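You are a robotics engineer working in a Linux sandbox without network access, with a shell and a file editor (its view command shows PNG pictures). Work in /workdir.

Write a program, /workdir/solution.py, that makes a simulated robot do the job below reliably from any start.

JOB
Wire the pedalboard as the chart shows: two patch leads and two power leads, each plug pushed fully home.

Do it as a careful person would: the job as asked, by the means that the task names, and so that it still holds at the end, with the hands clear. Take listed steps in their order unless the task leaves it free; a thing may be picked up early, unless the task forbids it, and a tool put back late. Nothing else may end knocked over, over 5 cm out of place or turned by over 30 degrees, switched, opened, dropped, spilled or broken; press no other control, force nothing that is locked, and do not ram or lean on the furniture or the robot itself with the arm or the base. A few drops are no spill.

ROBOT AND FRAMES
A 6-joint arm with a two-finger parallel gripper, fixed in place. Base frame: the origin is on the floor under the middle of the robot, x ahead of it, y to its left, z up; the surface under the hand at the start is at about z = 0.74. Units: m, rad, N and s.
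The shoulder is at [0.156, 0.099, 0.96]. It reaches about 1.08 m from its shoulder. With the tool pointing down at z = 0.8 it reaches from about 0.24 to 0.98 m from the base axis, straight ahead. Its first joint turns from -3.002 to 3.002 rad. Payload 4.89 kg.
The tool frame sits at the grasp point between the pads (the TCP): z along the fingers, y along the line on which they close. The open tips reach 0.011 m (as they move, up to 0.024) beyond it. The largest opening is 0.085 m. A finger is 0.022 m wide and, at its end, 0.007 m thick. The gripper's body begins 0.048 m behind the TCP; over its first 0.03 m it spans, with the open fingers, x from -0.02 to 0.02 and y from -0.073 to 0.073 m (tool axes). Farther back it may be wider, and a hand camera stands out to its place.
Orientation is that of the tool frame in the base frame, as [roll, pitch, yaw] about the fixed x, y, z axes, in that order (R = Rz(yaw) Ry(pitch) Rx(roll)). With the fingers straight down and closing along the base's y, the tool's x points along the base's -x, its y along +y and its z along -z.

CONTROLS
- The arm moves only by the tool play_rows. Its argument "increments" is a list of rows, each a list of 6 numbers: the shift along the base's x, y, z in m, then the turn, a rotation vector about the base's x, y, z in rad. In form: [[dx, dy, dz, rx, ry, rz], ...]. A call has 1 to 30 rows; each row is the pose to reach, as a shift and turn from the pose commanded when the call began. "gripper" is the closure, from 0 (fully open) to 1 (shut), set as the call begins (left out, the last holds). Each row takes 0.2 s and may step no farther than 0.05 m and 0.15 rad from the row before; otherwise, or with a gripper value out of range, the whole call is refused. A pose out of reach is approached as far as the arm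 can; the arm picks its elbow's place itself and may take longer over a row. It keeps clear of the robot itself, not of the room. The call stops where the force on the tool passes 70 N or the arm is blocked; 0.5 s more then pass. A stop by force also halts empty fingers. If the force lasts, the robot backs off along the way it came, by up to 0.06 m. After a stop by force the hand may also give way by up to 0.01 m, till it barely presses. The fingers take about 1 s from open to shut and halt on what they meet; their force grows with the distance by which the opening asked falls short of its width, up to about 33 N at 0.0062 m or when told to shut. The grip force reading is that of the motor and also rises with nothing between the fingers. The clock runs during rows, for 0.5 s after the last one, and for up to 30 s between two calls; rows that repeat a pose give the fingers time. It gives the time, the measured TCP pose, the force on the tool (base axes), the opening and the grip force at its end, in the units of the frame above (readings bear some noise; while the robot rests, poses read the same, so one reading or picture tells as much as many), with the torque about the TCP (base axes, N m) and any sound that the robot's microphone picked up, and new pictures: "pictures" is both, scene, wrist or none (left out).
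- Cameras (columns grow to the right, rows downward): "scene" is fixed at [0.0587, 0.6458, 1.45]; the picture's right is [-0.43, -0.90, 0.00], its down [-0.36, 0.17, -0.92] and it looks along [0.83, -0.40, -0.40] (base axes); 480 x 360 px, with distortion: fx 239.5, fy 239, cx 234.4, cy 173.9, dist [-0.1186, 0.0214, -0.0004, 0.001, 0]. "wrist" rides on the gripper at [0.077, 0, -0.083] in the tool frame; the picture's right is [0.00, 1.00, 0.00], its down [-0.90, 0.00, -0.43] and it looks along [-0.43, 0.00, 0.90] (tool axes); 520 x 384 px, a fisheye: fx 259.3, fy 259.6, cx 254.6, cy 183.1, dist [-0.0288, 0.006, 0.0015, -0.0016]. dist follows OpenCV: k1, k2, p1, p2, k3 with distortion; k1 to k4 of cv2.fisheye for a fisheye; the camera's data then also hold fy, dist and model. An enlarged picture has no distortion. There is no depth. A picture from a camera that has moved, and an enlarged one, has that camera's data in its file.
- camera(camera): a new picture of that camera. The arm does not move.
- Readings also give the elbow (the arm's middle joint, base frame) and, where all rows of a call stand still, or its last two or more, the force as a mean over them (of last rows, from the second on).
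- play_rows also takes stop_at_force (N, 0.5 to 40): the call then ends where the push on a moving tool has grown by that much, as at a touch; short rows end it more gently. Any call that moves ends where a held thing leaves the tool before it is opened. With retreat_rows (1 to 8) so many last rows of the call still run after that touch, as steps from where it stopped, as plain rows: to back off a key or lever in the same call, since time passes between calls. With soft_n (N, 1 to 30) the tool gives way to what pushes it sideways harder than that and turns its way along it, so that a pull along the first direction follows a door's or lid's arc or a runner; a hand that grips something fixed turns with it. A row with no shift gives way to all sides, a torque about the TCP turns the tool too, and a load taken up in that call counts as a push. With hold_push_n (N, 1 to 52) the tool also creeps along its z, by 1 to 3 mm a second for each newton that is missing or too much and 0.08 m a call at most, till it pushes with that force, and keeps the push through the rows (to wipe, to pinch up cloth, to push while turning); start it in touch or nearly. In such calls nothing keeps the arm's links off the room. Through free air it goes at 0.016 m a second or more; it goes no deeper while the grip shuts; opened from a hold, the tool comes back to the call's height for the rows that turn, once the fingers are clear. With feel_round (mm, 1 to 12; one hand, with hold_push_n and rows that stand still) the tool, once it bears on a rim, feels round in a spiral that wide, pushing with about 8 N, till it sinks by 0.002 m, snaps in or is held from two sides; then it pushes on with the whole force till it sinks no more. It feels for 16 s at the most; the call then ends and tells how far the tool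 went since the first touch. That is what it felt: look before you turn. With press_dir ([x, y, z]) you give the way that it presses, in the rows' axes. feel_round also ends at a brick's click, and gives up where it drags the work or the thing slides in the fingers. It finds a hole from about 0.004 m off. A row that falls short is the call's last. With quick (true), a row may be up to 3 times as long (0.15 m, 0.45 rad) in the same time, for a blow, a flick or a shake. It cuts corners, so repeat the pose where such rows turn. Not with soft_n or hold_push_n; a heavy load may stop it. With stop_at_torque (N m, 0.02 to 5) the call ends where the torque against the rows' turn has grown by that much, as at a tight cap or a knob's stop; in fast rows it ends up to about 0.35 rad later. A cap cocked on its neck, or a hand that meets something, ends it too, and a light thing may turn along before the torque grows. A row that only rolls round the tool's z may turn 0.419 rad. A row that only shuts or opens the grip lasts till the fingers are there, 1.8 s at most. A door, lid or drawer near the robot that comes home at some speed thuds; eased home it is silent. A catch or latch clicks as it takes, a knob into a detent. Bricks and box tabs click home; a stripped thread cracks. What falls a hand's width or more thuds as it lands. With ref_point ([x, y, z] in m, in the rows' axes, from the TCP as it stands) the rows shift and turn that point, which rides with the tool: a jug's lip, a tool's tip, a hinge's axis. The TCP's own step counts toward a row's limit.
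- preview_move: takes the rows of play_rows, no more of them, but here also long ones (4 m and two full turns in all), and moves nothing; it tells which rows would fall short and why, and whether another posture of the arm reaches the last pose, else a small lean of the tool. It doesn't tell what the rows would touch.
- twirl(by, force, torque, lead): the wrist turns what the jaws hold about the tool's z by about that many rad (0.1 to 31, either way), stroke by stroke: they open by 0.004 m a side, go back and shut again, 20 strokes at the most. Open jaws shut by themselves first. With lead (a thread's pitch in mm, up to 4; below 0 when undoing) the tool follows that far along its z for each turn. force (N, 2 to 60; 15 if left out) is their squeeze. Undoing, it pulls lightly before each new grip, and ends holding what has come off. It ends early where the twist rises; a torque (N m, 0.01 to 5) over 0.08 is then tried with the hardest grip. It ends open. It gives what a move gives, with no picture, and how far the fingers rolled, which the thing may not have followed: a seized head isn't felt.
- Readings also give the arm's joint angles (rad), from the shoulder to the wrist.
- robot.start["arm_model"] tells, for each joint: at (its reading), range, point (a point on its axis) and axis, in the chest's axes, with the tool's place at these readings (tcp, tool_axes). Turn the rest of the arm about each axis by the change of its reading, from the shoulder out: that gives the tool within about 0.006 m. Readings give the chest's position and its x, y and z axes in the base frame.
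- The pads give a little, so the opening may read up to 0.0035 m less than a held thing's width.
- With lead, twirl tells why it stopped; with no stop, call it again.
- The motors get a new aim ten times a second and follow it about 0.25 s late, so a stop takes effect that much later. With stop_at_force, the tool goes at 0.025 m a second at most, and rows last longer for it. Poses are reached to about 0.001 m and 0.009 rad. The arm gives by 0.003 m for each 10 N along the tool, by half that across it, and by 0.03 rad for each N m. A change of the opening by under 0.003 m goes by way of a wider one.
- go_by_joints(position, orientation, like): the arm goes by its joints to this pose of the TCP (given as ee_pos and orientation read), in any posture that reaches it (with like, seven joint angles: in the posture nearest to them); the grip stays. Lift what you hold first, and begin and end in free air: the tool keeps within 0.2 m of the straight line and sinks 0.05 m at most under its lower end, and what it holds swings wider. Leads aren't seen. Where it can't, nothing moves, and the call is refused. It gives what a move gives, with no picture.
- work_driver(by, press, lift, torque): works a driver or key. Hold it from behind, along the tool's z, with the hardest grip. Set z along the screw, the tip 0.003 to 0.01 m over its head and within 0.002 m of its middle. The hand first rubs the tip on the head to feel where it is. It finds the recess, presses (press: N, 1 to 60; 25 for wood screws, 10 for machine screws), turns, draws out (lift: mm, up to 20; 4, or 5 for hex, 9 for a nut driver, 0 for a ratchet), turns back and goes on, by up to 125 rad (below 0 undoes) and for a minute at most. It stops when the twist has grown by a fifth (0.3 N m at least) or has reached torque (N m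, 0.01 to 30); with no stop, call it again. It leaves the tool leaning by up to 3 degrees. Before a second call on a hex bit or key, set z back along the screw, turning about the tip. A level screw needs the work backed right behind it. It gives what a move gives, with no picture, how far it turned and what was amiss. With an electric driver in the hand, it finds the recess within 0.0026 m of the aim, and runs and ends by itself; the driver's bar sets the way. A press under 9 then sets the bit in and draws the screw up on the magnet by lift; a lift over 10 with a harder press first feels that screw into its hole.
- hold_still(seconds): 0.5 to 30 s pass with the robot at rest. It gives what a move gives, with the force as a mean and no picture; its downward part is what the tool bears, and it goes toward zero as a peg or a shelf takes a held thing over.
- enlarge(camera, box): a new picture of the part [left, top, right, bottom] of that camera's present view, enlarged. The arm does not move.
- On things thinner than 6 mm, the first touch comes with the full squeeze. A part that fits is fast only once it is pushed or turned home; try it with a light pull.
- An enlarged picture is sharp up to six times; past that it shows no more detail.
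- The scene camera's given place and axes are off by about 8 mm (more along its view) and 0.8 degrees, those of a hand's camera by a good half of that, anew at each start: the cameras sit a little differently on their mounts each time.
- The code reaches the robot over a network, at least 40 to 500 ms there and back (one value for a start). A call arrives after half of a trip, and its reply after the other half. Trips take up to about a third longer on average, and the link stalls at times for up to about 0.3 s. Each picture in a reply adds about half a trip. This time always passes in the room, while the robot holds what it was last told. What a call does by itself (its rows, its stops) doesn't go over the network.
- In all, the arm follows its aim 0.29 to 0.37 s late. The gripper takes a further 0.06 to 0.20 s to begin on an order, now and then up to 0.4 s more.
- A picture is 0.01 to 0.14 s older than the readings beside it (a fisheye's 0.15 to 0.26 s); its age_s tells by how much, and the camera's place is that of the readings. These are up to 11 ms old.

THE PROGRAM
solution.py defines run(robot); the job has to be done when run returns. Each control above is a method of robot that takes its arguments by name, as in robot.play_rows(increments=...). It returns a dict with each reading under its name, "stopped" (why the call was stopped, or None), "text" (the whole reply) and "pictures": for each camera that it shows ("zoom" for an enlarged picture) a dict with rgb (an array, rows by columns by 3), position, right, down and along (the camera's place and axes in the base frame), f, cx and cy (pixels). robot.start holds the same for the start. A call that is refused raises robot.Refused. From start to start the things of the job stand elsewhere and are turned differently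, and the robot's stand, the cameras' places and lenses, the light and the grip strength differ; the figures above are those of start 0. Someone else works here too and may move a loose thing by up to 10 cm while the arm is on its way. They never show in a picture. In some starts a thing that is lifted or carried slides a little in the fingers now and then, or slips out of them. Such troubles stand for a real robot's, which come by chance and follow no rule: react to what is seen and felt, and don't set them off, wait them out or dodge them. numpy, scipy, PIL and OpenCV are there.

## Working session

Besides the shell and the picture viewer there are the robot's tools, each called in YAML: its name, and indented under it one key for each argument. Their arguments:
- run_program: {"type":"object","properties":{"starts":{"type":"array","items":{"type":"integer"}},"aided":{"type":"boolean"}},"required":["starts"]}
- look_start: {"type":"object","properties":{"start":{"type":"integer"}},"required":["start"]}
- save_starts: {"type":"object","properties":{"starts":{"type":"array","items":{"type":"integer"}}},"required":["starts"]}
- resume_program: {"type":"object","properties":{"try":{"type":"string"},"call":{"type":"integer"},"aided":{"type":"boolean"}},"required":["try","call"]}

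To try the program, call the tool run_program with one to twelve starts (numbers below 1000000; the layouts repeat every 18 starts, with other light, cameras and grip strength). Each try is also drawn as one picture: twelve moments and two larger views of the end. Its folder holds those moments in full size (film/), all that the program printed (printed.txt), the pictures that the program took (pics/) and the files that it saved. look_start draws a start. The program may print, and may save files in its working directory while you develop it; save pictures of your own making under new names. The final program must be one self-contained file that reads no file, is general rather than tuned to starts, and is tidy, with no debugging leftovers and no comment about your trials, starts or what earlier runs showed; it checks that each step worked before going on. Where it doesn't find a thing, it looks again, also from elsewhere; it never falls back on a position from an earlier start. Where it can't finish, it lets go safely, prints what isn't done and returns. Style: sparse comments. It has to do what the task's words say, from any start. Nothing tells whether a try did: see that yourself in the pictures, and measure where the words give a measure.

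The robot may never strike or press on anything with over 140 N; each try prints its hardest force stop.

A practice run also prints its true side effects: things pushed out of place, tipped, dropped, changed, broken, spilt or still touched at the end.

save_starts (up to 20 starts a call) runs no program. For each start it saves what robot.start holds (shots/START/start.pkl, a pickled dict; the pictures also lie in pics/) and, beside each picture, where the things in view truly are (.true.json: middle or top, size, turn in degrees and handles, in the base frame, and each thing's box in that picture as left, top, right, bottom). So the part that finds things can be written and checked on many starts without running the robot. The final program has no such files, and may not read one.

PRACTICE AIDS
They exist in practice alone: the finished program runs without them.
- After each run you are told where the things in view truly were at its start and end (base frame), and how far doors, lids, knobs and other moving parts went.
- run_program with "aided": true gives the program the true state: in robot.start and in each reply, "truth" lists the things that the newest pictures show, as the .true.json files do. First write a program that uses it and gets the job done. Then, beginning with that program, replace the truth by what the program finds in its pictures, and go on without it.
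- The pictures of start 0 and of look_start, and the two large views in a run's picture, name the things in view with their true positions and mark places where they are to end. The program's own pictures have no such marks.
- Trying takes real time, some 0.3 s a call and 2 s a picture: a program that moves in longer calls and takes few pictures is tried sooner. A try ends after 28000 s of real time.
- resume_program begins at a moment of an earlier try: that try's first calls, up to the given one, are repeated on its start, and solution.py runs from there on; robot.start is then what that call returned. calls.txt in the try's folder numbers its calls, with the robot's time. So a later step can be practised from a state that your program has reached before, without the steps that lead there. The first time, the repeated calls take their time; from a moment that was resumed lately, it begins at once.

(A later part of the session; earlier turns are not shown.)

```bash
cd /workdir; ls -R runs/002_start10; cat runs/002_start10/calls.txt; cut -c1-300 runs/002_start10/printed.txt | head -60; cat runs/002_start10/pics/*zoom*.json | head -c 1200
```

```text
runs/002_start10:
calls.txt
film
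film.png
log.pkl
pics
printed.txt
solution.py

runs/002_start10/film:
00_0s.png
01_0s.png
02_7s.png
03_7s.png
04_7s.png
05_7s.png
06_13s.png
07_13s.png
08_13s.png
09_13s.png
10_13s.png
11_13s.png

runs/002_start10/pics:
000_scene.json
000_scene.png
000_wrist.json
000_wrist.png
001_wrist.json
001_wrist.png
002_zoom.json
002_zoom.png
003_wrist.json
003_wrist.png
004_zoom.json
004_zoom.png
005_wrist.json
005_wrist.png
007_zoom.json
007_zoom.png
008_wrist.json
008_wrist.png
009_zoom.json
009_zoom.png
010_wrist.json
010_wrist.png
011_zoom.json
011_zoom.png
012_wrist.json
012_wrist.png
014_zoom.json
014_zoom.png
1 2.1 s play_rows
2 2.2 s enlarge
3 4.6 s play_rows
4 4.8 s enlarge
5 7.1 s play_rows
6 7.3 s enlarge
7 9.1 s play_rows
8 9.3 s enlarge
9 11.0 s play_rows
10 11.2 s enlarge
11 12.9 s play_rows
12 13.1 s enlarge
{'name': 'pedalboard', 'centre': [0.882, -0.044, 0.781], 'size': [0.48, 0.142, 0.083], 'yaw': -89.0, 'tilt': 0, 'foot_top_z': [0.74, 0.823]}
t: 2.1
ee_pos: [0.7325, -0.0435, 0.9987]
orientation: [3.141, 0.349, -3.141]
force: [-0.1, 0.4, 0.7]
mean force: [1.02, -0.2, 0.12]
moment: [0.0, -0.02, 0.04]
grip_width: 0.085
grasp_force: 0.0
joint angles: [-0.302, 0.309, 0.0, 1.716, 2.358, 1.468, -0.284]
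elbow: [0.1844, -0.0315, 1.3668]
joints allow a turn about the tool's z of: [3.316, -2.618]
chest position: [-0.0, 0.0001, 0.96]
chest axes: [[1.0, 0.0, 0.0], [0.0, 1.0, 0.0], [0.0, 0.0, 1.0]]
[{'name': 'yellow patch lead', 'centre': [0.627, 0.183, 0.744], 'corners': [[0.706, 0.165, 0.747], [0.683, 0.242, 0.747], [0.584, 0.21, 0.742], [0.589, 0.145, 0.742]], 'top_z': 0.747}, {'name': 'yellow patch plug', 'centre': [0.716, 0.252, 0.747], 'size': [0.013, 0.013, 0.073], 'yaw': -73.0, 'tilt':
1.81 times; it has an f, cx and cy of its own
t: 4.6
ee_pos: [0.7615, -0.0446, 0.9491]
orientation: [3.139, 1.047, 3.136]
force: [-0.5, 0.2, 1.0]
mean force: [-0.46, -0.11, 0.88]
moment: [0.02, 0.01, -0.01]
grip_width: 0.085
grasp_force: 0.1
joint angles: [-0.363, 0.552, 0.0, 2.054, 3.623, 1.26, -0.185]
elbow: [0.2717, -0.074, 1.3196]
joints allow a turn about the tool's z of: [3.142, -2.793]
chest position: [-0.0, 0.0001, 0.96]
chest axes: [[1.0, 0.0, 0.0], [0.0, 1.0, 0.0], [0.0, 0.0, 1.0]]
t: 7.1
ee_pos: [0.7616, 0.105, 0.8105]
orientation: [-3.142, 0.353, 3.139]
force: [-0.2, 0.4, -0.2]
mean force: [0.2, 0.11, -1.08]
moment: [-0.01, -0.03, -0.02]
grip_width: 0.085
grasp_force: 0.0
joint angles: [-0.047, 0.656, 0.0, 1.763, 2.77, 1.555, -0.04]
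elbow: [0.3192, -0.0028, 1.2966]
joints allow a turn about the tool's z of: [2.967, -2.967]
chest position: [-0.0, 0.0001, 0.96]
chest axes: [[1.0, 0.0, 0.0], [0.0, 1.0, 0.0], [0.0, 0.0, 1.0]]
t: 9.1
ee_pos: [0.7613, 0.0056, 0.8114]
orientation: [3.14, 0.353, 3.139]
force: [0.3, -0.8, 0.5]
mean force: [0.27, -0.17, -0.22]
moment: [0.0, 0.01, 0.0]
grip_width: 0.085
grasp_force: 0.0
joint angles: [-0.209, 0.637, 0.0, 1.792, 2.777, 1.499, -0.194]
elbow: [0.3102, -0.0444, 1.3032]
joints allow a turn about the tool's z of: [3.142, -2.793]
chest position: [-0.0, 0.0001, 0.96]
chest axes: [[1.0, -0.0001, 0.0], [0.0001, 1.0, 0.0], [0.0, 0.0, 1.0]]
t: 11.0
ee_pos: [0.7609, -0.0959, 0.8103]
orientation: [-3.142, 0.353, 3.139]
force: [0.7, -0.7, 0.9]
mean force: [-0.01, -0.83, -0.16]
{"position": [0.6314, -0.043, 1.0513], "right": [-0.0001, 1.0, -0.0], "down": [0.7008, 0.0, 0.7134], "along": [0.7134, 0.0001, -0.7008], "f": 469.2, "cx": 245.8, "cy": 336.8, "age_s": 0.214}{"position": [0.6505, -0.0436, 0.9248], "right": [0.0035, 1.0, 0.0009], "down": [0.0792, -0.0011, 0.9969], "along": [0.9969, -0.0034, -0.0792], "f": 469.2, "cx": 245.8, "cy": 336.8, "age_s": 0.217}{"position": [0.6604, 0.1056, 0.8626], "right": [0.0027, 1.0, -0.0002], "down": [0.6983, -0.0017, 0.7158], "along": [0.7158, -0.0021, -0.6983], "f": 739.0, "cx": 258.5, "cy": 285.7, "age_s": 0.203}{"position": [0.6599, 0.006, 0.864], "right": [0.0023, 1.0, 0.0001], "down": [0.6984, -0.0017, 0.7157], "along": [0.7157, -0.0017, -0.6984], "f": 739.0, "cx": 258.5, "cy": 285.7, "age_s": 0.214}{"position": [0.6595, -0.0954, 0.8624], "right": [0.0023, 1.0, -0.0001], "down": [0.6981, -0.0015, 0.716], "along": [0.716, -0.0017, -0.6981], "f": 739.0, "cx": 258.5, "cy": 285.7, "age_s": 0.196}{"position": [0.6599, -0.1948, 0.8626], "right":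 [0.0025, 1.0, 0.0003], "down": [0.6984, -0.0019, 0.7157], "along": [0.7157, -0.0016, -0.6984], "f": 739.0, "cx": 258.5, "cy": 285.7, "age_s": 0.21}
```

View /workdir/runs/002_start10/film.png

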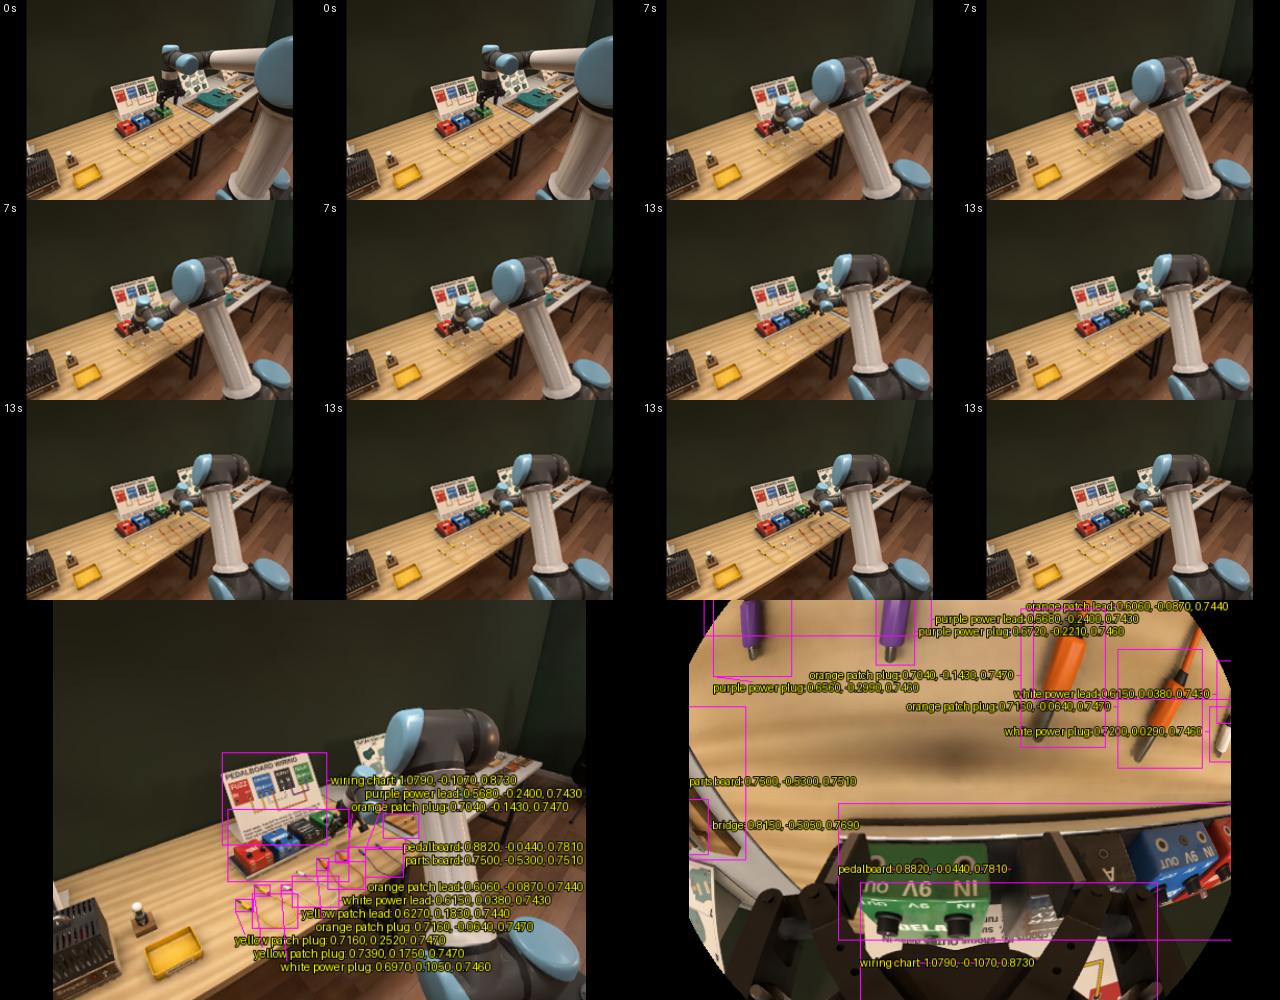

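```bash
cd /workdir; cat > mos.py <<'EOF'
import cv2,numpy as np,sys
def mos(files,out,cols=3,rot=False,scale=1.0,label=True):
    ims=[]
    for f in files:
        i=cv2.imread(f) if isinstance(f,str) else f
        if rot: i=cv2.rotate(i,cv2.ROTATE_180)
        if scale!=1: i=cv2.resize(i,None,fx=scale,fy=scale,interpolation=cv2.INTER_CUBIC if scale>1 else cv2.INTER_AREA)
        i=np.ascontiguousarray(i)
        if label and isinstance(f,str): cv2.putText(i,'/'.join(f.split('/')[-3::2]),(3,14),0,0.45,(0,255,255),1)
        ims.append(i)
    h=max(i.shape[0] for i in ims); w=max(i.shape[1] for i in ims)
    ims=[cv2.copyMakeBorder(i,0,h-i.shape[0],0,w-i.shape[1],0) for i in ims]
    while len(ims)%cols: ims.append(np.zeros_like(ims[0]))
    cv2.imwrite(out,np.vstack([np.hstack(ims[r:r+cols]) for r in range(0,len(ims),cols)]))
if __name__=='__main__':
    mos(sys.argv[5:],sys.argv[1],int(sys.argv[2]),bool(int(sys.argv[3])),float(sys.argv[4]))
EOF
python3 mos.py v/a.png 3 1 1 runs/002_start10/pics/0{01,02,03,04,05,07,08,09,10,11,12,14}*.png; python3 -c "
import cv2;print(cv2.imread('runs/002_start10/pics/002_zoom.png').shape,cv2.imread('runs/002_start10/pics/007_zoom.png').shape)"
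```

```text
(520, 520, 3) (520, 520, 3)
```

View /workdir/v/a.png

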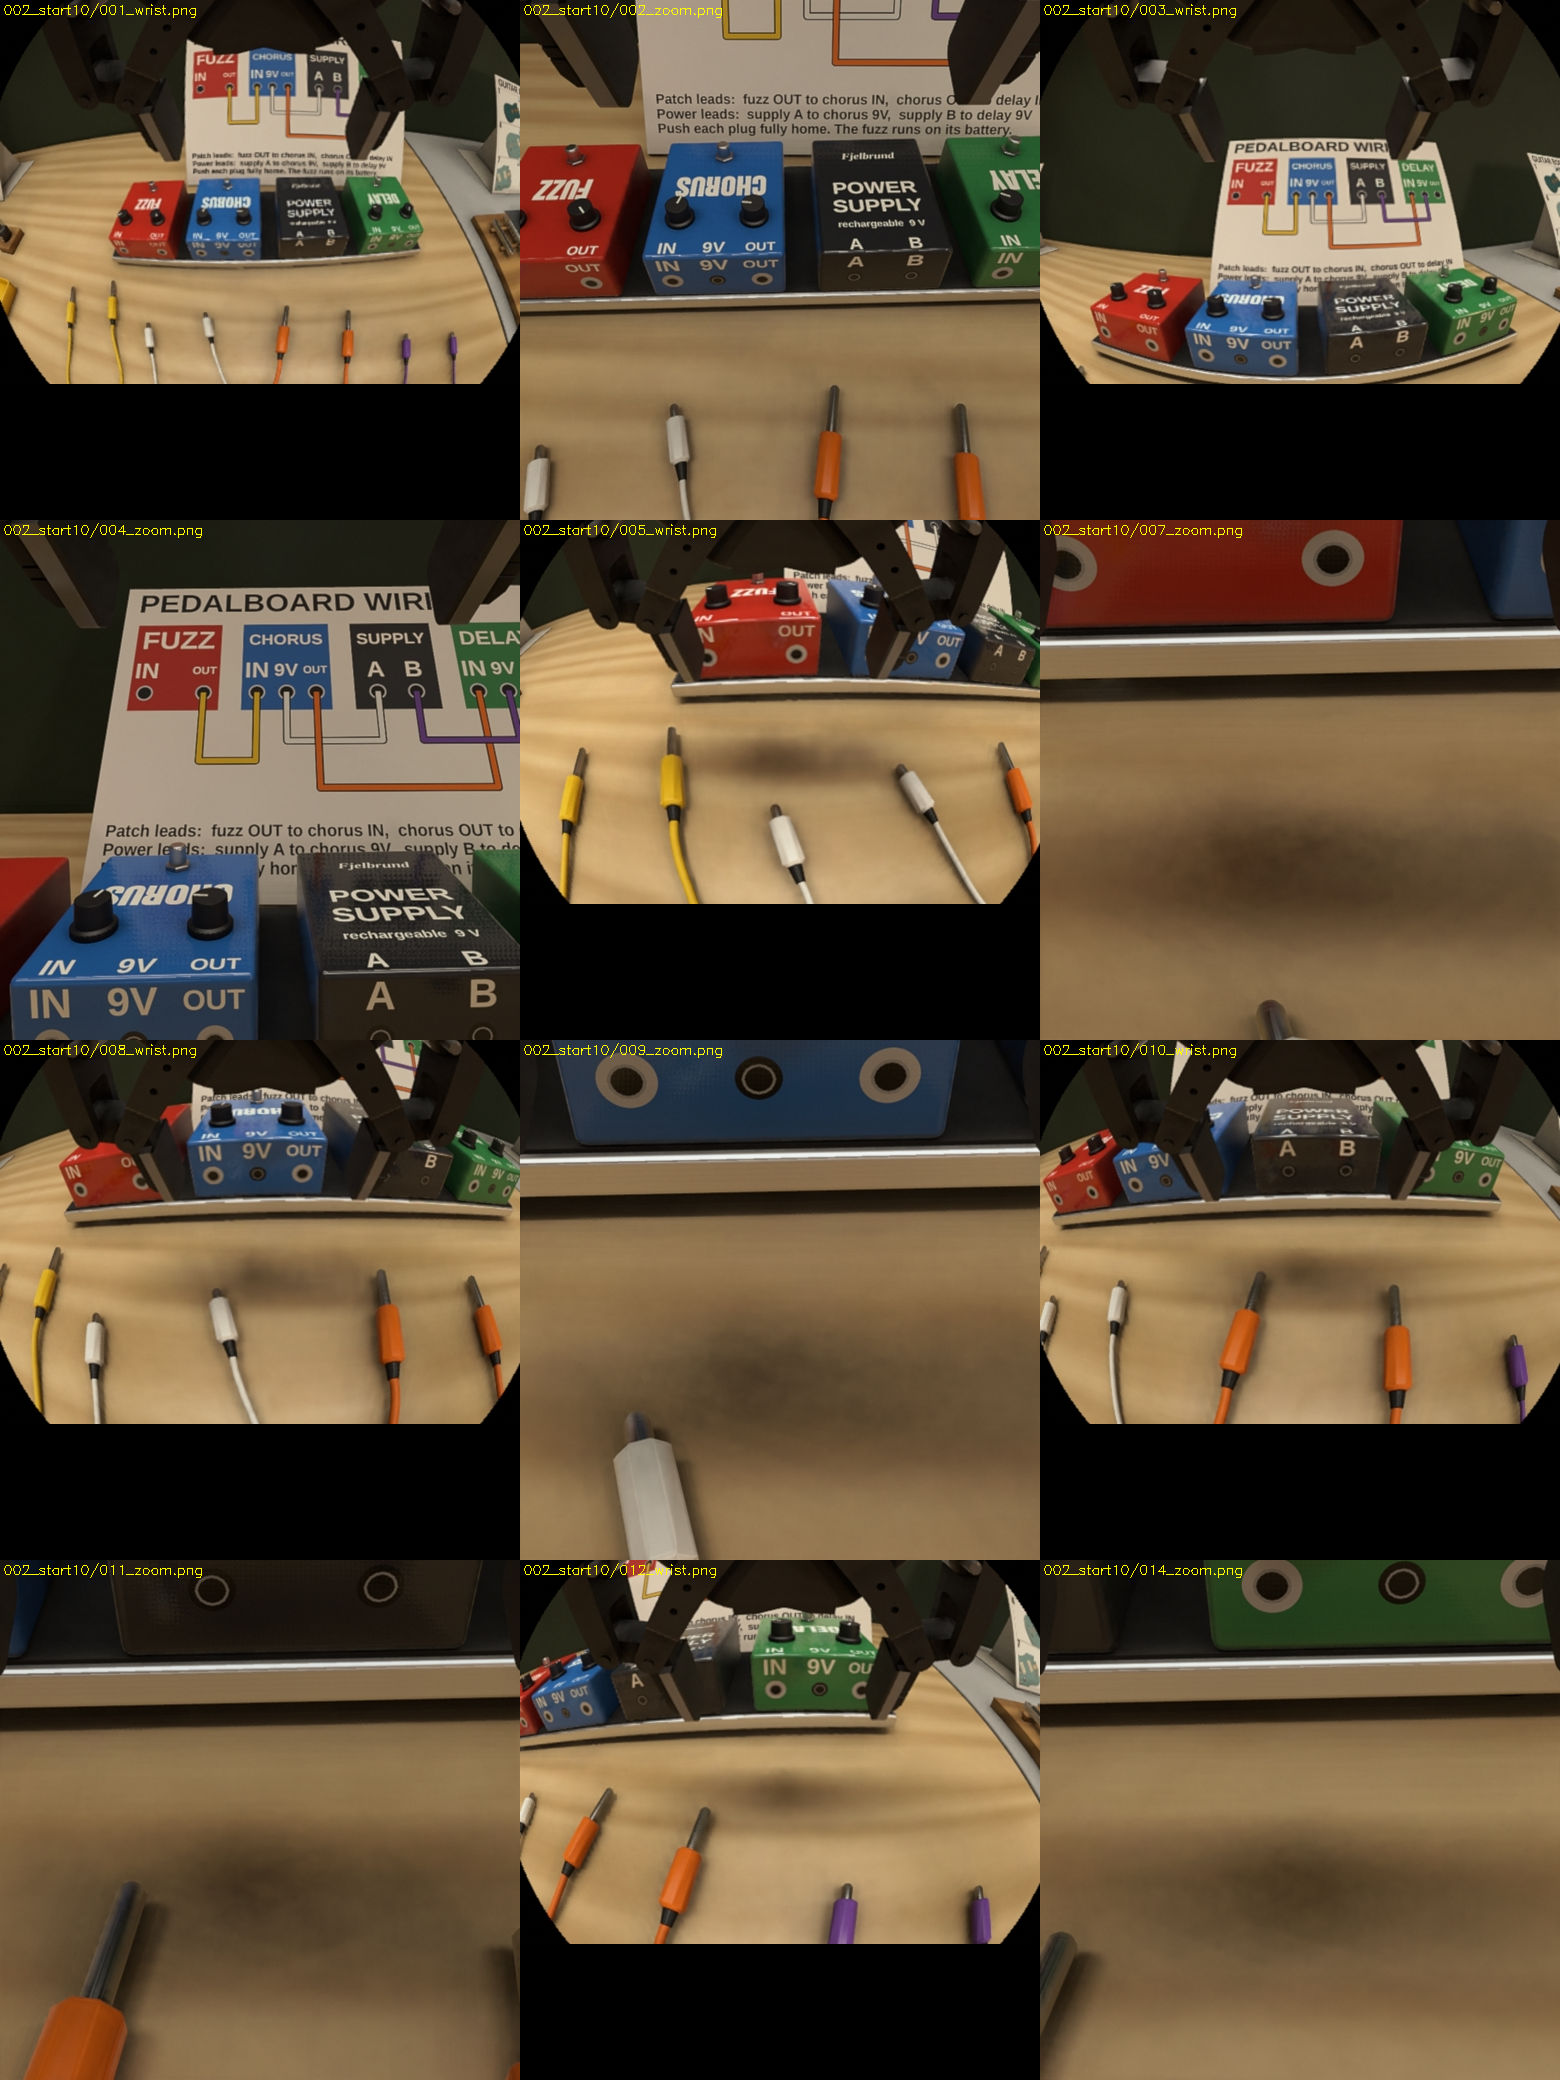

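```bash
cd /workdir; cat > base.py <<'EOF'
import numpy as np, pickle, cv2
from scipy.spatial.transform import Rotation as Rot
DOWN = Rot.from_euler('xyz', [np.pi, 0, np.pi])
CAM_P = np.array([0.077, 0, -0.083])
def ori(yaw, tilt, roll=0.0):
    return Rot.from_euler('z', yaw, degrees=True) * Rot.from_euler('x', roll, degrees=True) * Rot.from_euler('y', -tilt, degrees=True) * DOWN
def project(pic, P):
    R = np.array([pic['right'], pic['down'], pic['along']])
    q = (np.atleast_2d(P) - pic['position']) @ R.T
    if pic.get('model') == 'fisheye':
        r = np.hypot(q[:, 0], q[:, 1]) + 1e-12
        t = np.arctan2(r, q[:, 2]); k = pic['dist']
        s = t * (1 + k[0]*t**2 + k[1]*t**4 + k[2]*t**6 + k[3]*t**8) / r
    else:
        s = 1 / q[:, 2]
    return np.c_[pic['f'] * q[:, 0] * s + pic['cx'], pic.get('fy', pic['f']) * q[:, 1] * s + pic['cy']]
class Arm:
    def __init__(s, robot):
        s.robot = robot; s.log = []; s.note(robot.start, 'start'); s.lens = robot.start['pictures']['wrist']
    def note(s, r, tag):
        if 'ee_pos' in r:
            s.p = np.array(r['ee_pos']); s.R = Rot.from_euler('xyz', r['orientation']); s.r = r
        if r.get('truth'): s.truth = r['truth']
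        r = dict(r); r['tag'] = tag; r['tool'] = (s.p.copy(), s.R.as_matrix()); s.log.append(r)
        return r
    def go(s, p=None, R=None, step=0.04, hold=1, tag='', **kw):
        p = s.p if p is None else np.array(p, float); R = s.R if R is None else R
        d = p - s.p; rv = (R * s.R.inv()).as_rotvec()
        n = int(max(1, np.ceil(np.linalg.norm(d) / step), np.ceil(np.linalg.norm(rv) / 0.12)))
        rows = [[float(x) for x in np.r_[d, rv] * (i + 1) / n] for i in range(n)]
        rows += [rows[-1]] * hold
        r = s.note(s.robot.play_rows(increments=rows, **kw), tag)
        print(tag, 't', r['t'], 'err', np.round((s.p - p) * 1e3, 1), np.round((s.R * R.inv()).as_rotvec() * 1e3), 'F', r['force'], r.get('mean force'), 'M', r['moment'], 'w', r['grip_width'], r['grasp_force'], r['stopped'] or '', r.get('sound', ''))
        return r
    def zoom(s, P, half, tag=''):
        M = s.R.as_matrix()
        pic = dict(s.lens, position=s.p + M @ CAM_P, right=M @ [0, 1, 0], down=M @ [-0.9024, 0, -0.4308], along=M @ [-0.4308, 0, 0.9024])
        u, v = project(pic, P)[0]
        box = [int(max(0, u - half)), int(max(0, v - half)), int(min(520, u + half)), int(min(384, v + half))]
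        return s.note(s.robot.enlarge(camera='wrist', box=box), tag)
    def save(s): pickle.dump(s.log, open('log.pkl', 'wb'))
EOF
cat > e1.py <<'EOF'
def run(robot):
    a = Arm(robot)
    a.go([0.75, 0, 1.0], ori(0, 20), pictures='wrist', tag='over')
    pb = [t for t in a.truth if t['name'] == 'pedalboard'][0]
    c = np.array(pb['centre']); yaw = pb['yaw'] + 90
    B = Rot.from_euler('z', yaw, degrees=True)
    def look(target, yw, tl, dist, half, tag, roll=0):
        R = ori(yaw + yw, tl, roll); M = R.as_matrix()
        cam = target - dist * (M @ [-0.4308, 0, 0.9024])
        p = cam - M @ CAM_P
        a.go(p, R, tag=tag, hold=2)
        a.zoom(target, half, tag)
    def face(y): return np.r_[c[:2], 0.775] + B.apply([-0.06, y, 0])
    for y in (0.17, 0.055, -0.055, -0.17):
        look(face(y), 0, 35, 0.2, 65, 'face')
    look(face(0.055), 35, 25, 0.2, 65, 'face')
    look(face(0.055), -35, 25, 0.2, 65, 'face')
    look(face(0.055), 0, 5, 0.22, 65, 'face')
    look(face(-0.055), 30, 35, 0.2, 65, 'face')
    look(face(-0.17), 30, 35, 0.2, 65, 'face')
    look(face(0.17), -30, 35, 0.2, 65, 'face')
    T = a.log[1]['truth']
    for name in ('orange patch plug', 'purple power plug'):
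        t = [t for t in T if t['name'] == name][0]
        look(np.array(t['centre']), t['yaw'] + 90 - yaw, -25, 0.16, 70, name)
        look(np.array(t['centre']), t['yaw'] + 90 - yaw + 60, 15, 0.17, 65, name)
    a.save()
EOF
cat base.py e1.py > solution.py
```

```text
(no output)
```

run_program:
  starts: [10]
  aided: true

```text
start 10: the program ran to its end; ended at 40 s after 29 calls; force stops 0; side effects: none; picture: runs/003_start10/film.png
truly, at the start (base frame, m): yellow patch lead middle [0.627, 0.183, 0.744]; yellow patch plug middle [0.716, 0.252, 0.747], turned -73.0 degrees; yellow patch plug middle [0.739, 0.175, 0.747], turned -73.0 degrees; white power lead middle [0.615, 0.038, 0.743]; white power plug middle [0.697, 0.105, 0.746], turned -73.0 degrees; white power plug middle [0.72, 0.029, 0.746], turned -73.0 degrees; orange patch lead middle [0.606, -0.087, 0.744]; orange patch plug middle [0.716, -0.064, 0.747], turned -99.0 degrees; orange patch plug middle [0.704, -0.143, 0.747], turned -99.0 degrees; purple power lead middle [0.568, -0.24, 0.743]; purple power plug middle [0.672, -0.221, 0.746], turned -102.0 degrees; purple power plug middle [0.656, -0.299, 0.746], turned -102.0 degrees; pedalboard middle [0.882, -0.044, 0.781], turned -89.0 degrees
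truly, at the end (base frame, m): yellow patch lead middle [0.627, 0.183, 0.744]; yellow patch plug middle [0.716, 0.252, 0.747], turned -73.0 degrees; yellow patch plug middle [0.739, 0.175, 0.747], turned -73.0 degrees; white power lead middle [0.615, 0.038, 0.743]; white power plug middle [0.697, 0.105, 0.746], turned -73.0 degrees; white power plug middle [0.72, 0.029, 0.746], turned -73.0 degrees; orange patch lead middle [0.606, -0.087, 0.744]; orange patch plug middle [0.716, -0.064, 0.747], turned -99.0 degrees; orange patch plug middle [0.704, -0.143, 0.747], turned -99.0 degrees; purple power lead middle [0.568, -0.24, 0.743]; purple power plug middle [0.672, -0.221, 0.746], turned -102.0 degrees; purple power plug middle [0.656, -0.299, 0.746], turned -102.0 degrees; pedalboard middle [0.882, -0.044, 0.781], turned -89.0 degrees; parts board middle [0.75, -0.53, 0.751], turned -90.0 degrees; wiring chart middle [1.079, -0.107, 0.873], turned -91.0 degrees
over t 2.1 err [ 0.2  1.  -2.5] [ 1.  2. -1.] F [-0.1, 0.4, 0.7] None M [0.01, 0.0, 0.0] w 0.085 0.0  
face t 4.2 err [-2.4  0.5  0.4] [ 1. -2.  3.] F [1.0, 1.6, -0.5] [0.0, 0.43, 0.43] M [-0.04, -0.02, 0.02] w 0.085 0.1  
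face t 6.1 err [ 3.2 -0.6  1.7] [ 3. -0.  4.] F [0.0, -0.4, 1.4] [-0.03, -0.32, -0.06] M [0.0, -0.03, -0.05] w 0.085 0.0  
face t 8.1 err [-1.3 -1.3  1.7] [ 3. -0. -7.] F [0.3, -0.8, 0.5] [0.33, -0.13, -0.24] M [0.0, 0.01, 0.0] w 0.085 0.0  
face t 10.0 err [-0.9 -1.3 -1.4] [-9. -2.  4.] F [-0.2, -1.0, -0.5] [0.16, -0.41, 0.03] M [-0.01, -0.01, -0.03] w 0.085 0.1  
face t 12.5 err [-0.   1.5 -0.7] [ 3.  4. -3.] F [0.7, -0.1, 0.0] [0.25, 0.51, 0.26] M [-0.01, 0.02, 0.0] w 0.085 0.0  
face t 15.9 err [2.2 0.1 0.7] [-3.  2.  0.] F [0.4, 0.4, 0.4] [-0.19, -0.25, -0.26] M [0.04, -0.02, -0.01] w 0.085 0.1  
face t 18.4 err [-1.1  0.4 -0. ] [ 1.  1. -4.] F [1.3, -0.5, 0.3] [0.08, 0.01, -0.02] M [-0.01, 0.03, 0.01] w 0.085 0.0  
face t 21.1 err [ 0.5 -0.5 -0.6] [-0. -3.  1.] F [-0.2, -0.7, 0.5] [-0.03, -0.11, 0.23] M [-0.01, 0.01, 0.0] w 0.085 0.2  
face t 22.9 err [-0.7 -0.7  1.7] [-0. -3.  1.] F [0.1, -0.1, -0.6] [0.1, -0.44, 0.34] M [0.05, 0.01, 0.01] w 0.085 0.0  
face t 26.4 err [0.9 0.2 1.4] [1. 7. 2.] F [-0.7, -0.2, -0.2] [-0.03, 0.05, -0.06] M [-0.02, 0.01, -0.01] w 0.085 0.0  
orange patch plug t 29.7 err [-0.6  0.4 -2.6] [ 1. -5. -1.] F [0.3, 0.6, -0.3] [-0.18, -0.04, -0.26] M [0.0, -0.02, 0.0] w 0.085 0.0  
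orange patch plug t 33.2 err [-0.1 -0.6 -0.7] [-4. -1. -2.] F [-0.3, 0.2, 0.3] [0.08, 0.27, -0.08] M [0.02, -0.01, 0.01] w 0.085 0.1  
purple power plug t 36.7 err [-0.4 -0.4  1.9] [ 1. -4. -1.] F [0.7, -0.6, -0.3] [-0.05, -0.34, 0.15] M [0.0, 0.0, 0.0] w 0.085 0.1  
purple power plug t 40.2 err [ 0.8  0.9 -1.2] [-2.  4. -2.] F [0.4, -0.2, -0.7] [-0.04, 0.18, -0.01] M [0.01, 0.0, 0.02] w 0.085 0.2
```

```bash
cd /workdir; python3 mos.py v/a.png 4 1 0.7 $(ls runs/003_start10/pics/*zoom.png | head -10); python3 mos.py v/b.png 2 1 1 $(ls runs/003_start10/pics/*zoom.png | tail -4)
```

```text
(no output)
```

View /workdir/v/a.png

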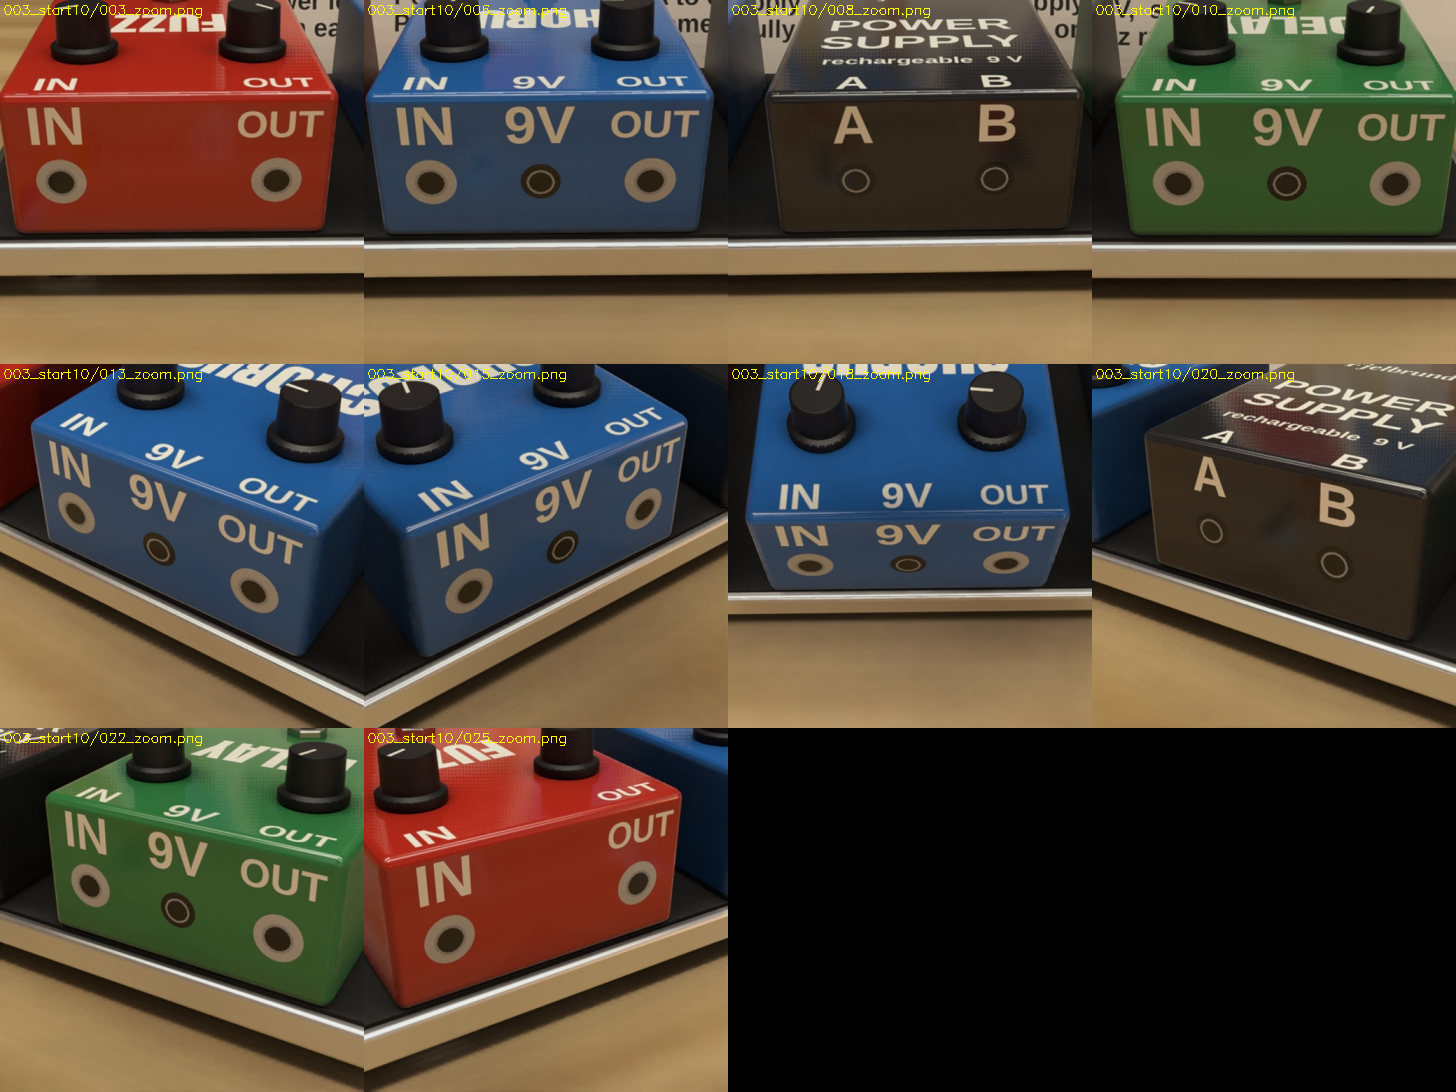

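View /workdir/v/b.png

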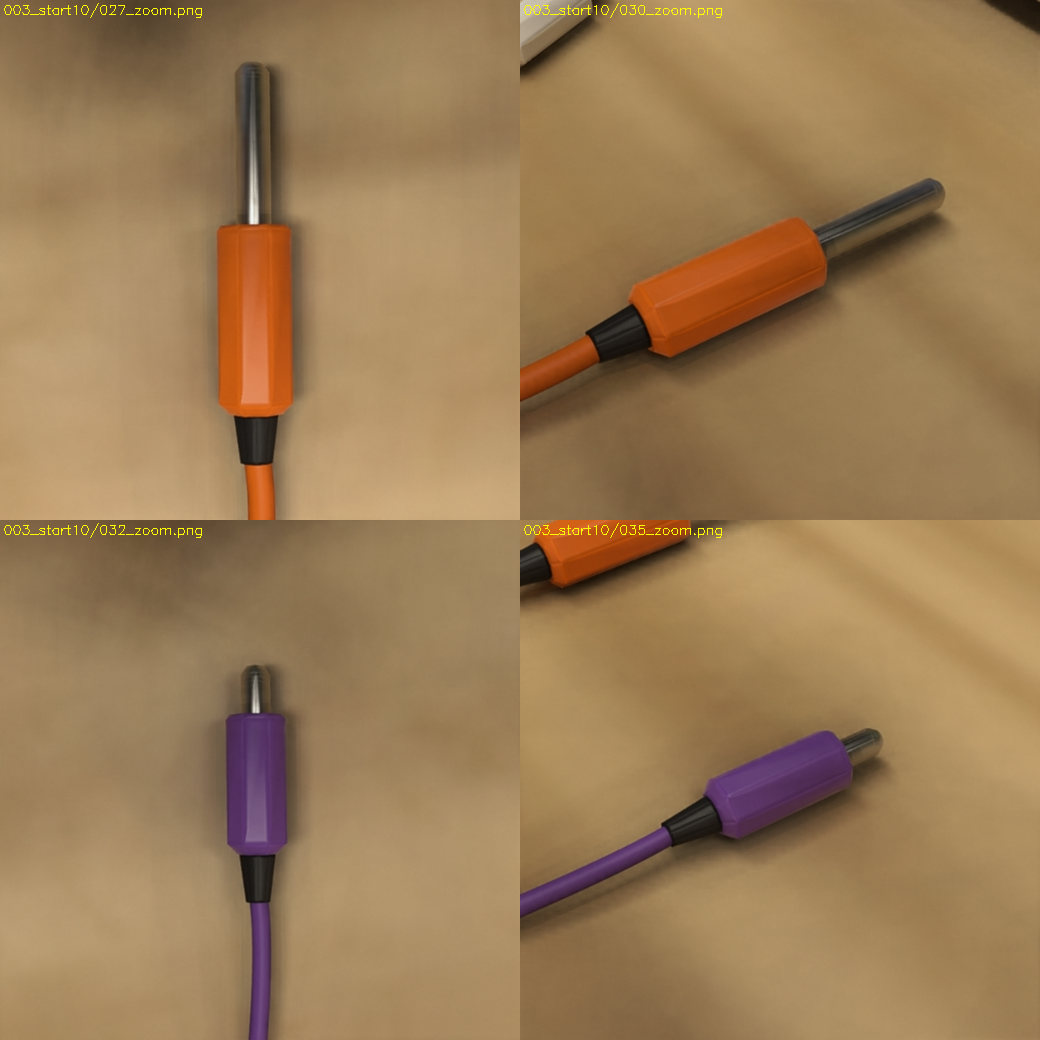

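```bash
cd /workdir; cat > cal0.py <<'EOF'
from base import *
from scipy.optimize import least_squares
log=pickle.load(open('runs/003_start10/log.pkl','rb'))
Z=[r for r in log if 'zoom' in r.get('pictures',{}) and r['tag']=='face']
print(Z[0].keys(), Z[0]['text'], {k:v for k,v in Z[0]['pictures']['zoom'].items() if k!='rgb'})
# rough hand-picked points in the 0.7 mosaic (rotated by 180)
pts={0:{0:(61,182),1:(276,179)},1:{2:(431,182),3:(540,181),4:(650,180)},2:{5:(856,180),6:(995,178)},3:{7:(1177,184),8:(1286,184),9:(1394,184)},
4:{2:(76,512),3:(159,549),4:(254,591)},5:{2:(469,591),3:(563,548),4:(643,508)},6:{2:(810,565),3:(908,564),4:(1005,563)},7:{5:(1211,531),6:(1334,565)},8:{7:(90,885),8:(178,909),9:(278,938)},9:{0:(449,939),1:(637,882)}}
obs=[]
for k,d in pts.items():
    for j,(u,v) in d.items():
        u=519-((u-364*(k%4)+.5)/0.7-.5); v=519-((v-364*(k//4)+.5)/0.7-.5)
        obs.append([k,j,u,v])
pics=[r['pictures']['zoom'] for r in Z]
def fix(pic,x):
    R=np.array([pic['right'],pic['down'],pic['along']])
    R2=Rot.from_rotvec(x[3:6]).as_matrix().T@R
    return dict(pic,position=pic['position']+x[:3]@R,right=R2[0],down=R2[1],along=R2[2])
def res(x):
    P=x[6:].reshape(-1,3)
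    return np.concatenate([project(fix(pics[k],x),P[j])[0]-[u,v] for k,j,u,v in obs])
x=np.r_[np.zeros(6),np.array([[0.82,y,0.775] for y in np.linspace(.16,-.25,10)]).ravel()]
def radial(r,big):
    if big: return np.where(r<3.3,-1,np.where(r<6.4,1,0.))
    return np.where(r<2.8,-1,np.where(r<3.6,1,np.where(r<5,-1,-.5)))
for it in range(4):
    s=least_squares(res,x,x_scale=1e-3); x=s.x; P=x[6:].reshape(-1,3)
    print('rms',np.sqrt(np.mean(s.fun**2)),'cam',np.round(x[:6]*1e3,2))
    e=P[0]-P[9]; e[2]=0; e/=np.linalg.norm(e)
    prof={}
    for o in obs:
        k,j=o[:2]; g=np.arange(-100,101)*1e-4
        G=P[j]+g[None,:,None]*e+g[:,None,None]*np.array([0,0,1.])
        pic=fix(pics[k],x); uv=project(pic,G.reshape(-1,3)).reshape(201,201,2).astype(np.float32)
        im=cv2.remap(pic['rgb'].astype(np.float32).min(2),uv[...,0],uv[...,1],cv2.INTER_LINEAR)
        h=np.arange(-75,76)*.1; r=np.hypot(h[None],h[:,None]); big=j in(0,1,2,4,7,9)
        T=cv2.GaussianBlur(radial(r,big).astype(np.float32),(0,0),2)
        m=cv2.matchTemplate(im,T,cv2.TM_CCOEFF_NORMED); a,b=np.unravel_index(m.argmax(),m.shape)
        sub=lambda l,c,r:(l-r)/(2*(l-2*c+r))
        a2=a+sub(*m[a-1:a+2,b])-25; b2=b+sub(*m[a,b-1:b+2])-25
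        o[2:]=project(pic,P[j]+1e-4*(b2*e+a2*np.array([0,0,1.])))[0]
        rr=np.hypot(g[None],g[:,None])*1e3
        if k<4: prof[j]=[int(im[(rr>=q-.125)&(rr<q+.125)].mean()) for q in np.arange(2,8,.25)]
print(np.arange(2,8,.25))
for j in prof: print(j,prof[j])
print(P); n=np.array([e[1],-e[0],0]); print('yaw',np.degrees(np.arctan2(n[1],n[0])))
print(np.round(1e3*np.c_[(P-[.882,-.044,0])@n,(P-[.882,-.044,0])@e,P[:,2]],2))
pickle.dump(x,open('cal10.pkl','wb'))
for r in log:
    if 'zoom' in r.get('pictures',{}):
        p=r['pictures']['zoom']; tp,M=r['tool']
        print(np.round((p['position']-tp)@M,4),np.round(p['along']@M,4),np.round(p['right']@M,4))
EOF
python3 cal0.py
```

```text
dict_keys(['stopped', 'text', '3.81 times; it has an f, cx and cy of its own', 'truth', 'pictures', 'tag', 'tool']) 3.81 times; it has an f, cx and cy of its own {'position': array([0.6421, 0.1223, 0.8747]), 'right': array([-0.0209,  0.9998,  0.0018]), 'down': array([0.4918, 0.0088, 0.8707]), 'along': array([ 0.8705,  0.0191, -0.4919]), 'f': 988.9, 'cx': 266.4, 'cy': 260.3, 'age_s': 0.208}
rms 0.7510285418155971 cam [ -0.19   3.66 -15.87   7.61   2.45  42.29]
rms 0.8591199034745415 cam [-2.28  0.96 -4.49 -1.38  9.45  4.75]
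rms 0.4890349351148976 cam [-1.53  1.79 -8.41  1.56  7.05 21.21]
rms 0.5083485032769202 cam [-1.54  2.12 -8.65  2.9   6.91 20.5 ]
[2.   2.25 2.5  2.75 3.   3.25 3.5  3.75 4.   4.25 4.5  4.75 5.   5.25
 5.5  5.75 6.   6.25 6.5  6.75 7.   7.25 7.5  7.75]
0 [17, 17, 17, 17, 16, 16, 25, 57, 77, 75, 80, 87, 87, 87, 87, 87, 87, 87, 87, 86, 76, 49, 26, 19]
1 [17, 17, 17, 17, 17, 17, 26, 56, 75, 75, 79, 86, 87, 86, 86, 86, 87, 86, 87, 86, 77, 50, 27, 22]
2 [16, 16, 16, 16, 16, 18, 32, 51, 65, 73, 77, 80, 83, 83, 83, 83, 83, 83, 85, 87, 82, 72, 60, 50]
3 [16, 17, 16, 17, 27, 48, 64, 58, 38, 22, 17, 17, 19, 25, 34, 42, 47, 48, 47, 47, 47, 47, 47, 47]
4 [16, 16, 17, 17, 16, 19, 33, 51, 65, 74, 77, 80, 83, 83, 83, 83, 83, 84, 85, 85, 77, 69, 61, 51]
5 [21, 21, 21, 21, 30, 52, 68, 62, 40, 24, 20, 20, 20, 21, 22, 24, 25, 26, 26, 26, 26, 26, 25, 25]
6 [17, 16, 16, 16, 22, 47, 73, 68, 39, 18, 15, 16, 16, 16, 18, 21, 23, 24, 24, 24, 24, 24, 24, 23]
7 [17, 17, 16, 16, 16, 16, 22, 51, 74, 74, 77, 85, 86, 86, 86, 86, 86, 86, 86, 86, 82, 63, 41, 35]
8 [16, 16, 16, 16, 20, 45, 74, 70, 39, 17, 15, 16, 15, 14, 17, 29, 36, 35, 35, 35, 35, 35, 35, 35]
9 [16, 16, 16, 16, 16, 16, 25, 52, 73, 75, 78, 85, 87, 86, 86, 86, 86, 86, 86, 87, 84, 62, 38, 34]
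[[ 0.80783773  0.15908416  0.78293399]
 [ 0.80905214  0.09724558  0.78203859]
 [ 0.81034671  0.04133426  0.7829069 ]
 [ 0.8109875   0.01040721  0.78247047]
 [ 0.81126695 -0.02057474  0.78220316]
 [ 0.81298313 -0.08468563  0.78260401]
 [ 0.81426682 -0.1245832   0.78183028]
 [ 0.81563396 -0.18807919  0.78228598]
 [ 0.81591685 -0.21933439  0.78204948]
 [ 0.81637451 -0.25043275  0.78181959]]
yaw 1.1942137717774755
[[ -69.91  204.59  782.93]
 [ -69.99  142.74  782.04]
 [ -69.86   86.81  782.91]
 [ -69.86   55.88  782.47]
 [ -70.23   24.89  782.2 ]
 [ -69.85  -39.24  782.6 ]
 [ -69.4   -79.15  781.83]
 [ -69.35 -142.66  782.29]
 [ -69.72 -173.92  782.05]
 [ -69.91 -205.02  781.82]]
[ 0.0767  0.0003 -0.0841] [-4.292e-01  6.000e-04  9.033e-01] [ 0.e+00  1.e+00 -6.e-04]
[ 0.077   0.0007 -0.0839] [-0.4308 -0.0016  0.9024] [-4.0e-04  1.0e+00  1.7e-03]
[ 0.0766  0.0006 -0.0841] [-4.305e-01 -1.000e-04  9.026e-01] [1.3e-03 1.0e+00 7.0e-04]
[ 0.0767  0.0004 -0.0846] [-4.298e-01 -9.000e-04  9.030e-01] [4.0e-04 1.0e+00 1.2e-03]
[ 0.0767  0.0007 -0.0837] [-0.4304 -0.0014  0.9027] [3.0e-04 1.0e+00 1.7e-03]
[ 0.077   0.0001 -0.0841] [-4.311e-01 -8.000e-04  9.023e-01] [-4.000e-04  9.999e-01  7.000e-04]
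[ 0.0774  0.0002 -0.084 ] [-4.301e-01 -1.000e-04  9.028e-01] [1.3e-03 1.0e+00 7.0e-04]
[ 0.0768  0.0004 -0.0839] [-4.295e-01  3.000e-04  9.031e-01] [ 6.e-04  1.e+00 -0.e+00]
[ 0.0764  0.0005 -0.0841] [-4.295e-01  1.000e-04  9.031e-01] [6.e-04 1.e+00 2.e-04]
[ 0.0768  0.0002 -0.0839] [-4.304e-01 -2.000e-04  9.026e-01] [-2.e-04  1.e+00  1.e-04]
[ 0.0778  0.0003 -0.0832] [-0.4299 -0.0011  0.9029] [0.0013 1.     0.0018]
[ 0.0766  0.0007 -0.0837] [-4.290e-01  5.000e-04  9.033e-01] [ 2.e-04  1.e+00 -5.e-04]
[ 0.0778  0.0003 -0.0837] [-4.307e-01 -8.000e-04  9.024e-01] [3.0e-04 1.0e+00 1.1e-03]
[ 0.0768  0.0006 -0.0837] [-4.303e-01 -6.000e-04  9.027e-01] [6.e-04 1.e+00 1.e-03]
```

```bash
cd /workdir; cat >> cal0.py <<'EOF'
print('constrained')
def unpack(x):
    yaw,d,z=x[6:9]; n=np.array([np.cos(yaw),np.sin(yaw),0]); e=np.array([-n[1],n[0],0])
    return np.array([.882,-.044,0])+d*n+z*np.array([0,0,1])+x[9:19,None]*e
def res2(x):
    P=unpack(x); f=1+(x[19] if len(x)>19 else 0)
    out=[]
    for k,j,u,v in obs:
        p=fix(pics[k],x); p['f']=p['f']*f
        out.append(project(p,P[j])[0]-[u,v])
    return np.concatenate(out)
for ex in ([],[0]):
    s=least_squares(res2,np.r_[np.zeros(6),.02,-.07,.78,np.linspace(.2,-.2,10),ex],x_scale=1e-3)
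    print(np.sqrt(np.mean(s.fun**2)),np.round(s.x*1e3,2)); print(np.round(np.sqrt(np.diag(np.linalg.inv(s.jac.T@s.jac)))*.5e3,2))
    print(np.round(s.fun.reshape(-1,2).T,1))
    if not ex: pickle.dump(s.x,open('cal10.pkl','wb'))
EOF
python3 cal0.py | sed -n '/constrained/,$p'
cat > e1.py <<'EOF'
def run(robot):
    a = Arm(robot)
    def show(r,tag):
        c=r.get('pictures',{}).get('wrist')
        print(tag, r.get('t'), r.get('ee_pos'), r.get('orientation'), r.get('joint angles'), *( [c['position'],c['along']] if c else []))
    r=a.go([0.75, 0, 0.9], ori(0, 20), hold=0, pictures='wrist'); show(r,'go')
    for i in range(3):
        r=robot.camera(camera='wrist'); show(r,'cam')
    for i in range(3):
        r=a.note(robot.hold_still(seconds=0.5),''); show(r,'hold')
    for i in range(3):
        r=a.note(robot.play_rows(increments=[[0]*6]),''); show(r,'zero')
    for i in range(4):
        r=a.note(robot.play_rows(increments=[[0.0003,0,0,0,0,0]]),''); show(r,'x.3')
    for i in range(4):
        r=a.note(robot.play_rows(increments=[[0,0,0.0003,0,0,0]]),''); show(r,'z.3')
    for i in range(4):
        r=a.note(robot.play_rows(increments=[[0,0.001,0,0,0,0]]),''); show(r,'y1')
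    for i in range(4):
        r=a.note(robot.play_rows(increments=[[0.003,0,0,0,0,0]]),''); show(r,'x3')
    for i in range(4):
        r=a.note(robot.play_rows(increments=[[0.01,0,0,0,0,0]]),''); show(r,'x10')
    for i in range(4):
        r=a.note(robot.play_rows(increments=[[-0.01,0,0,0,0,0]]),''); show(r,'x-10')
    for p in ([0.78,0.1,0.88],[0.7,-0.1,0.86]):
        for i in range(4): a.go(p,ori(0,20),tag='fix')
    for g in (0.3,0.5,0.6,0.7,0.75,0.8,0.85,0.9,1):
        r=a.go(hold=5,gripper=g,tag=str(g),**({'pictures':'both'} if g in (0.7,0.85) else {}))
    print(r['text'])
    a.save()
EOF
cat base.py e1.py > solution.py
```

```text
constrained
0.6454669044514942 [  -1.17    1.58  -10.41    0.98    4.48    8.11   20.47  -70.01  782.23
  204.71  142.32   86.93   55.68   24.4   -39.24  -79.62 -142.78 -174.21
 -205.51]
[0.42 0.62 2.88 2.44 2.03 0.87 0.35 0.14 0.24 0.51 0.38 0.47 0.1  0.4
 0.29 0.31 0.44 0.11 0.46]
[[-0.4 -0.1 -1.7 -1.5 -1.5 -0.1 -1.  -0.7 -0.5 -0.4 -0.   0.9  0.3  1.2
   0.6  1.2  0.5  0.1  0.  -0.   0.9  0.9  0.4  0.4  0.3  0.1]
 [-0.   0.3 -0.  -0.3 -0.  -0.7 -0.9  0.7  0.9  0.7 -0.3 -0.1  0.4 -0.3
  -0.6 -0.7  0.1 -0.1  0.5  0.4  0.3  0.3  0.3 -0.  -0.5 -0.3]]
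0.6452068607518269 [  -1.18    1.62  -11.32    1.07    4.49    8.12   20.46  -69.98  782.24
  204.66  142.37   86.87   55.67   24.44  -39.27  -79.59 -142.83 -174.2
 -205.46    6.21]
[ 0.43  0.64  4.49  2.47  2.03  0.87  0.35  0.17  0.24  0.55  0.41  0.52
  0.11  0.45  0.31  0.34  0.48  0.11  0.49 23.8 ]
[[-0.4 -0.1 -1.7 -1.5 -1.5 -0.1 -0.9 -0.8 -0.4 -0.4  0.   0.9  0.4  1.2
   0.7  1.2  0.6  0.1 -0.  -0.   0.9  0.9  0.4  0.4  0.2  0.1]
 [ 0.   0.3 -0.1 -0.4 -0.  -0.7 -0.9  0.7  0.9  0.7 -0.3 -0.1  0.4 -0.3
  -0.6 -0.7  0.1 -0.1  0.5  0.4  0.3  0.2  0.3 -0.  -0.5 -0.3]]
```

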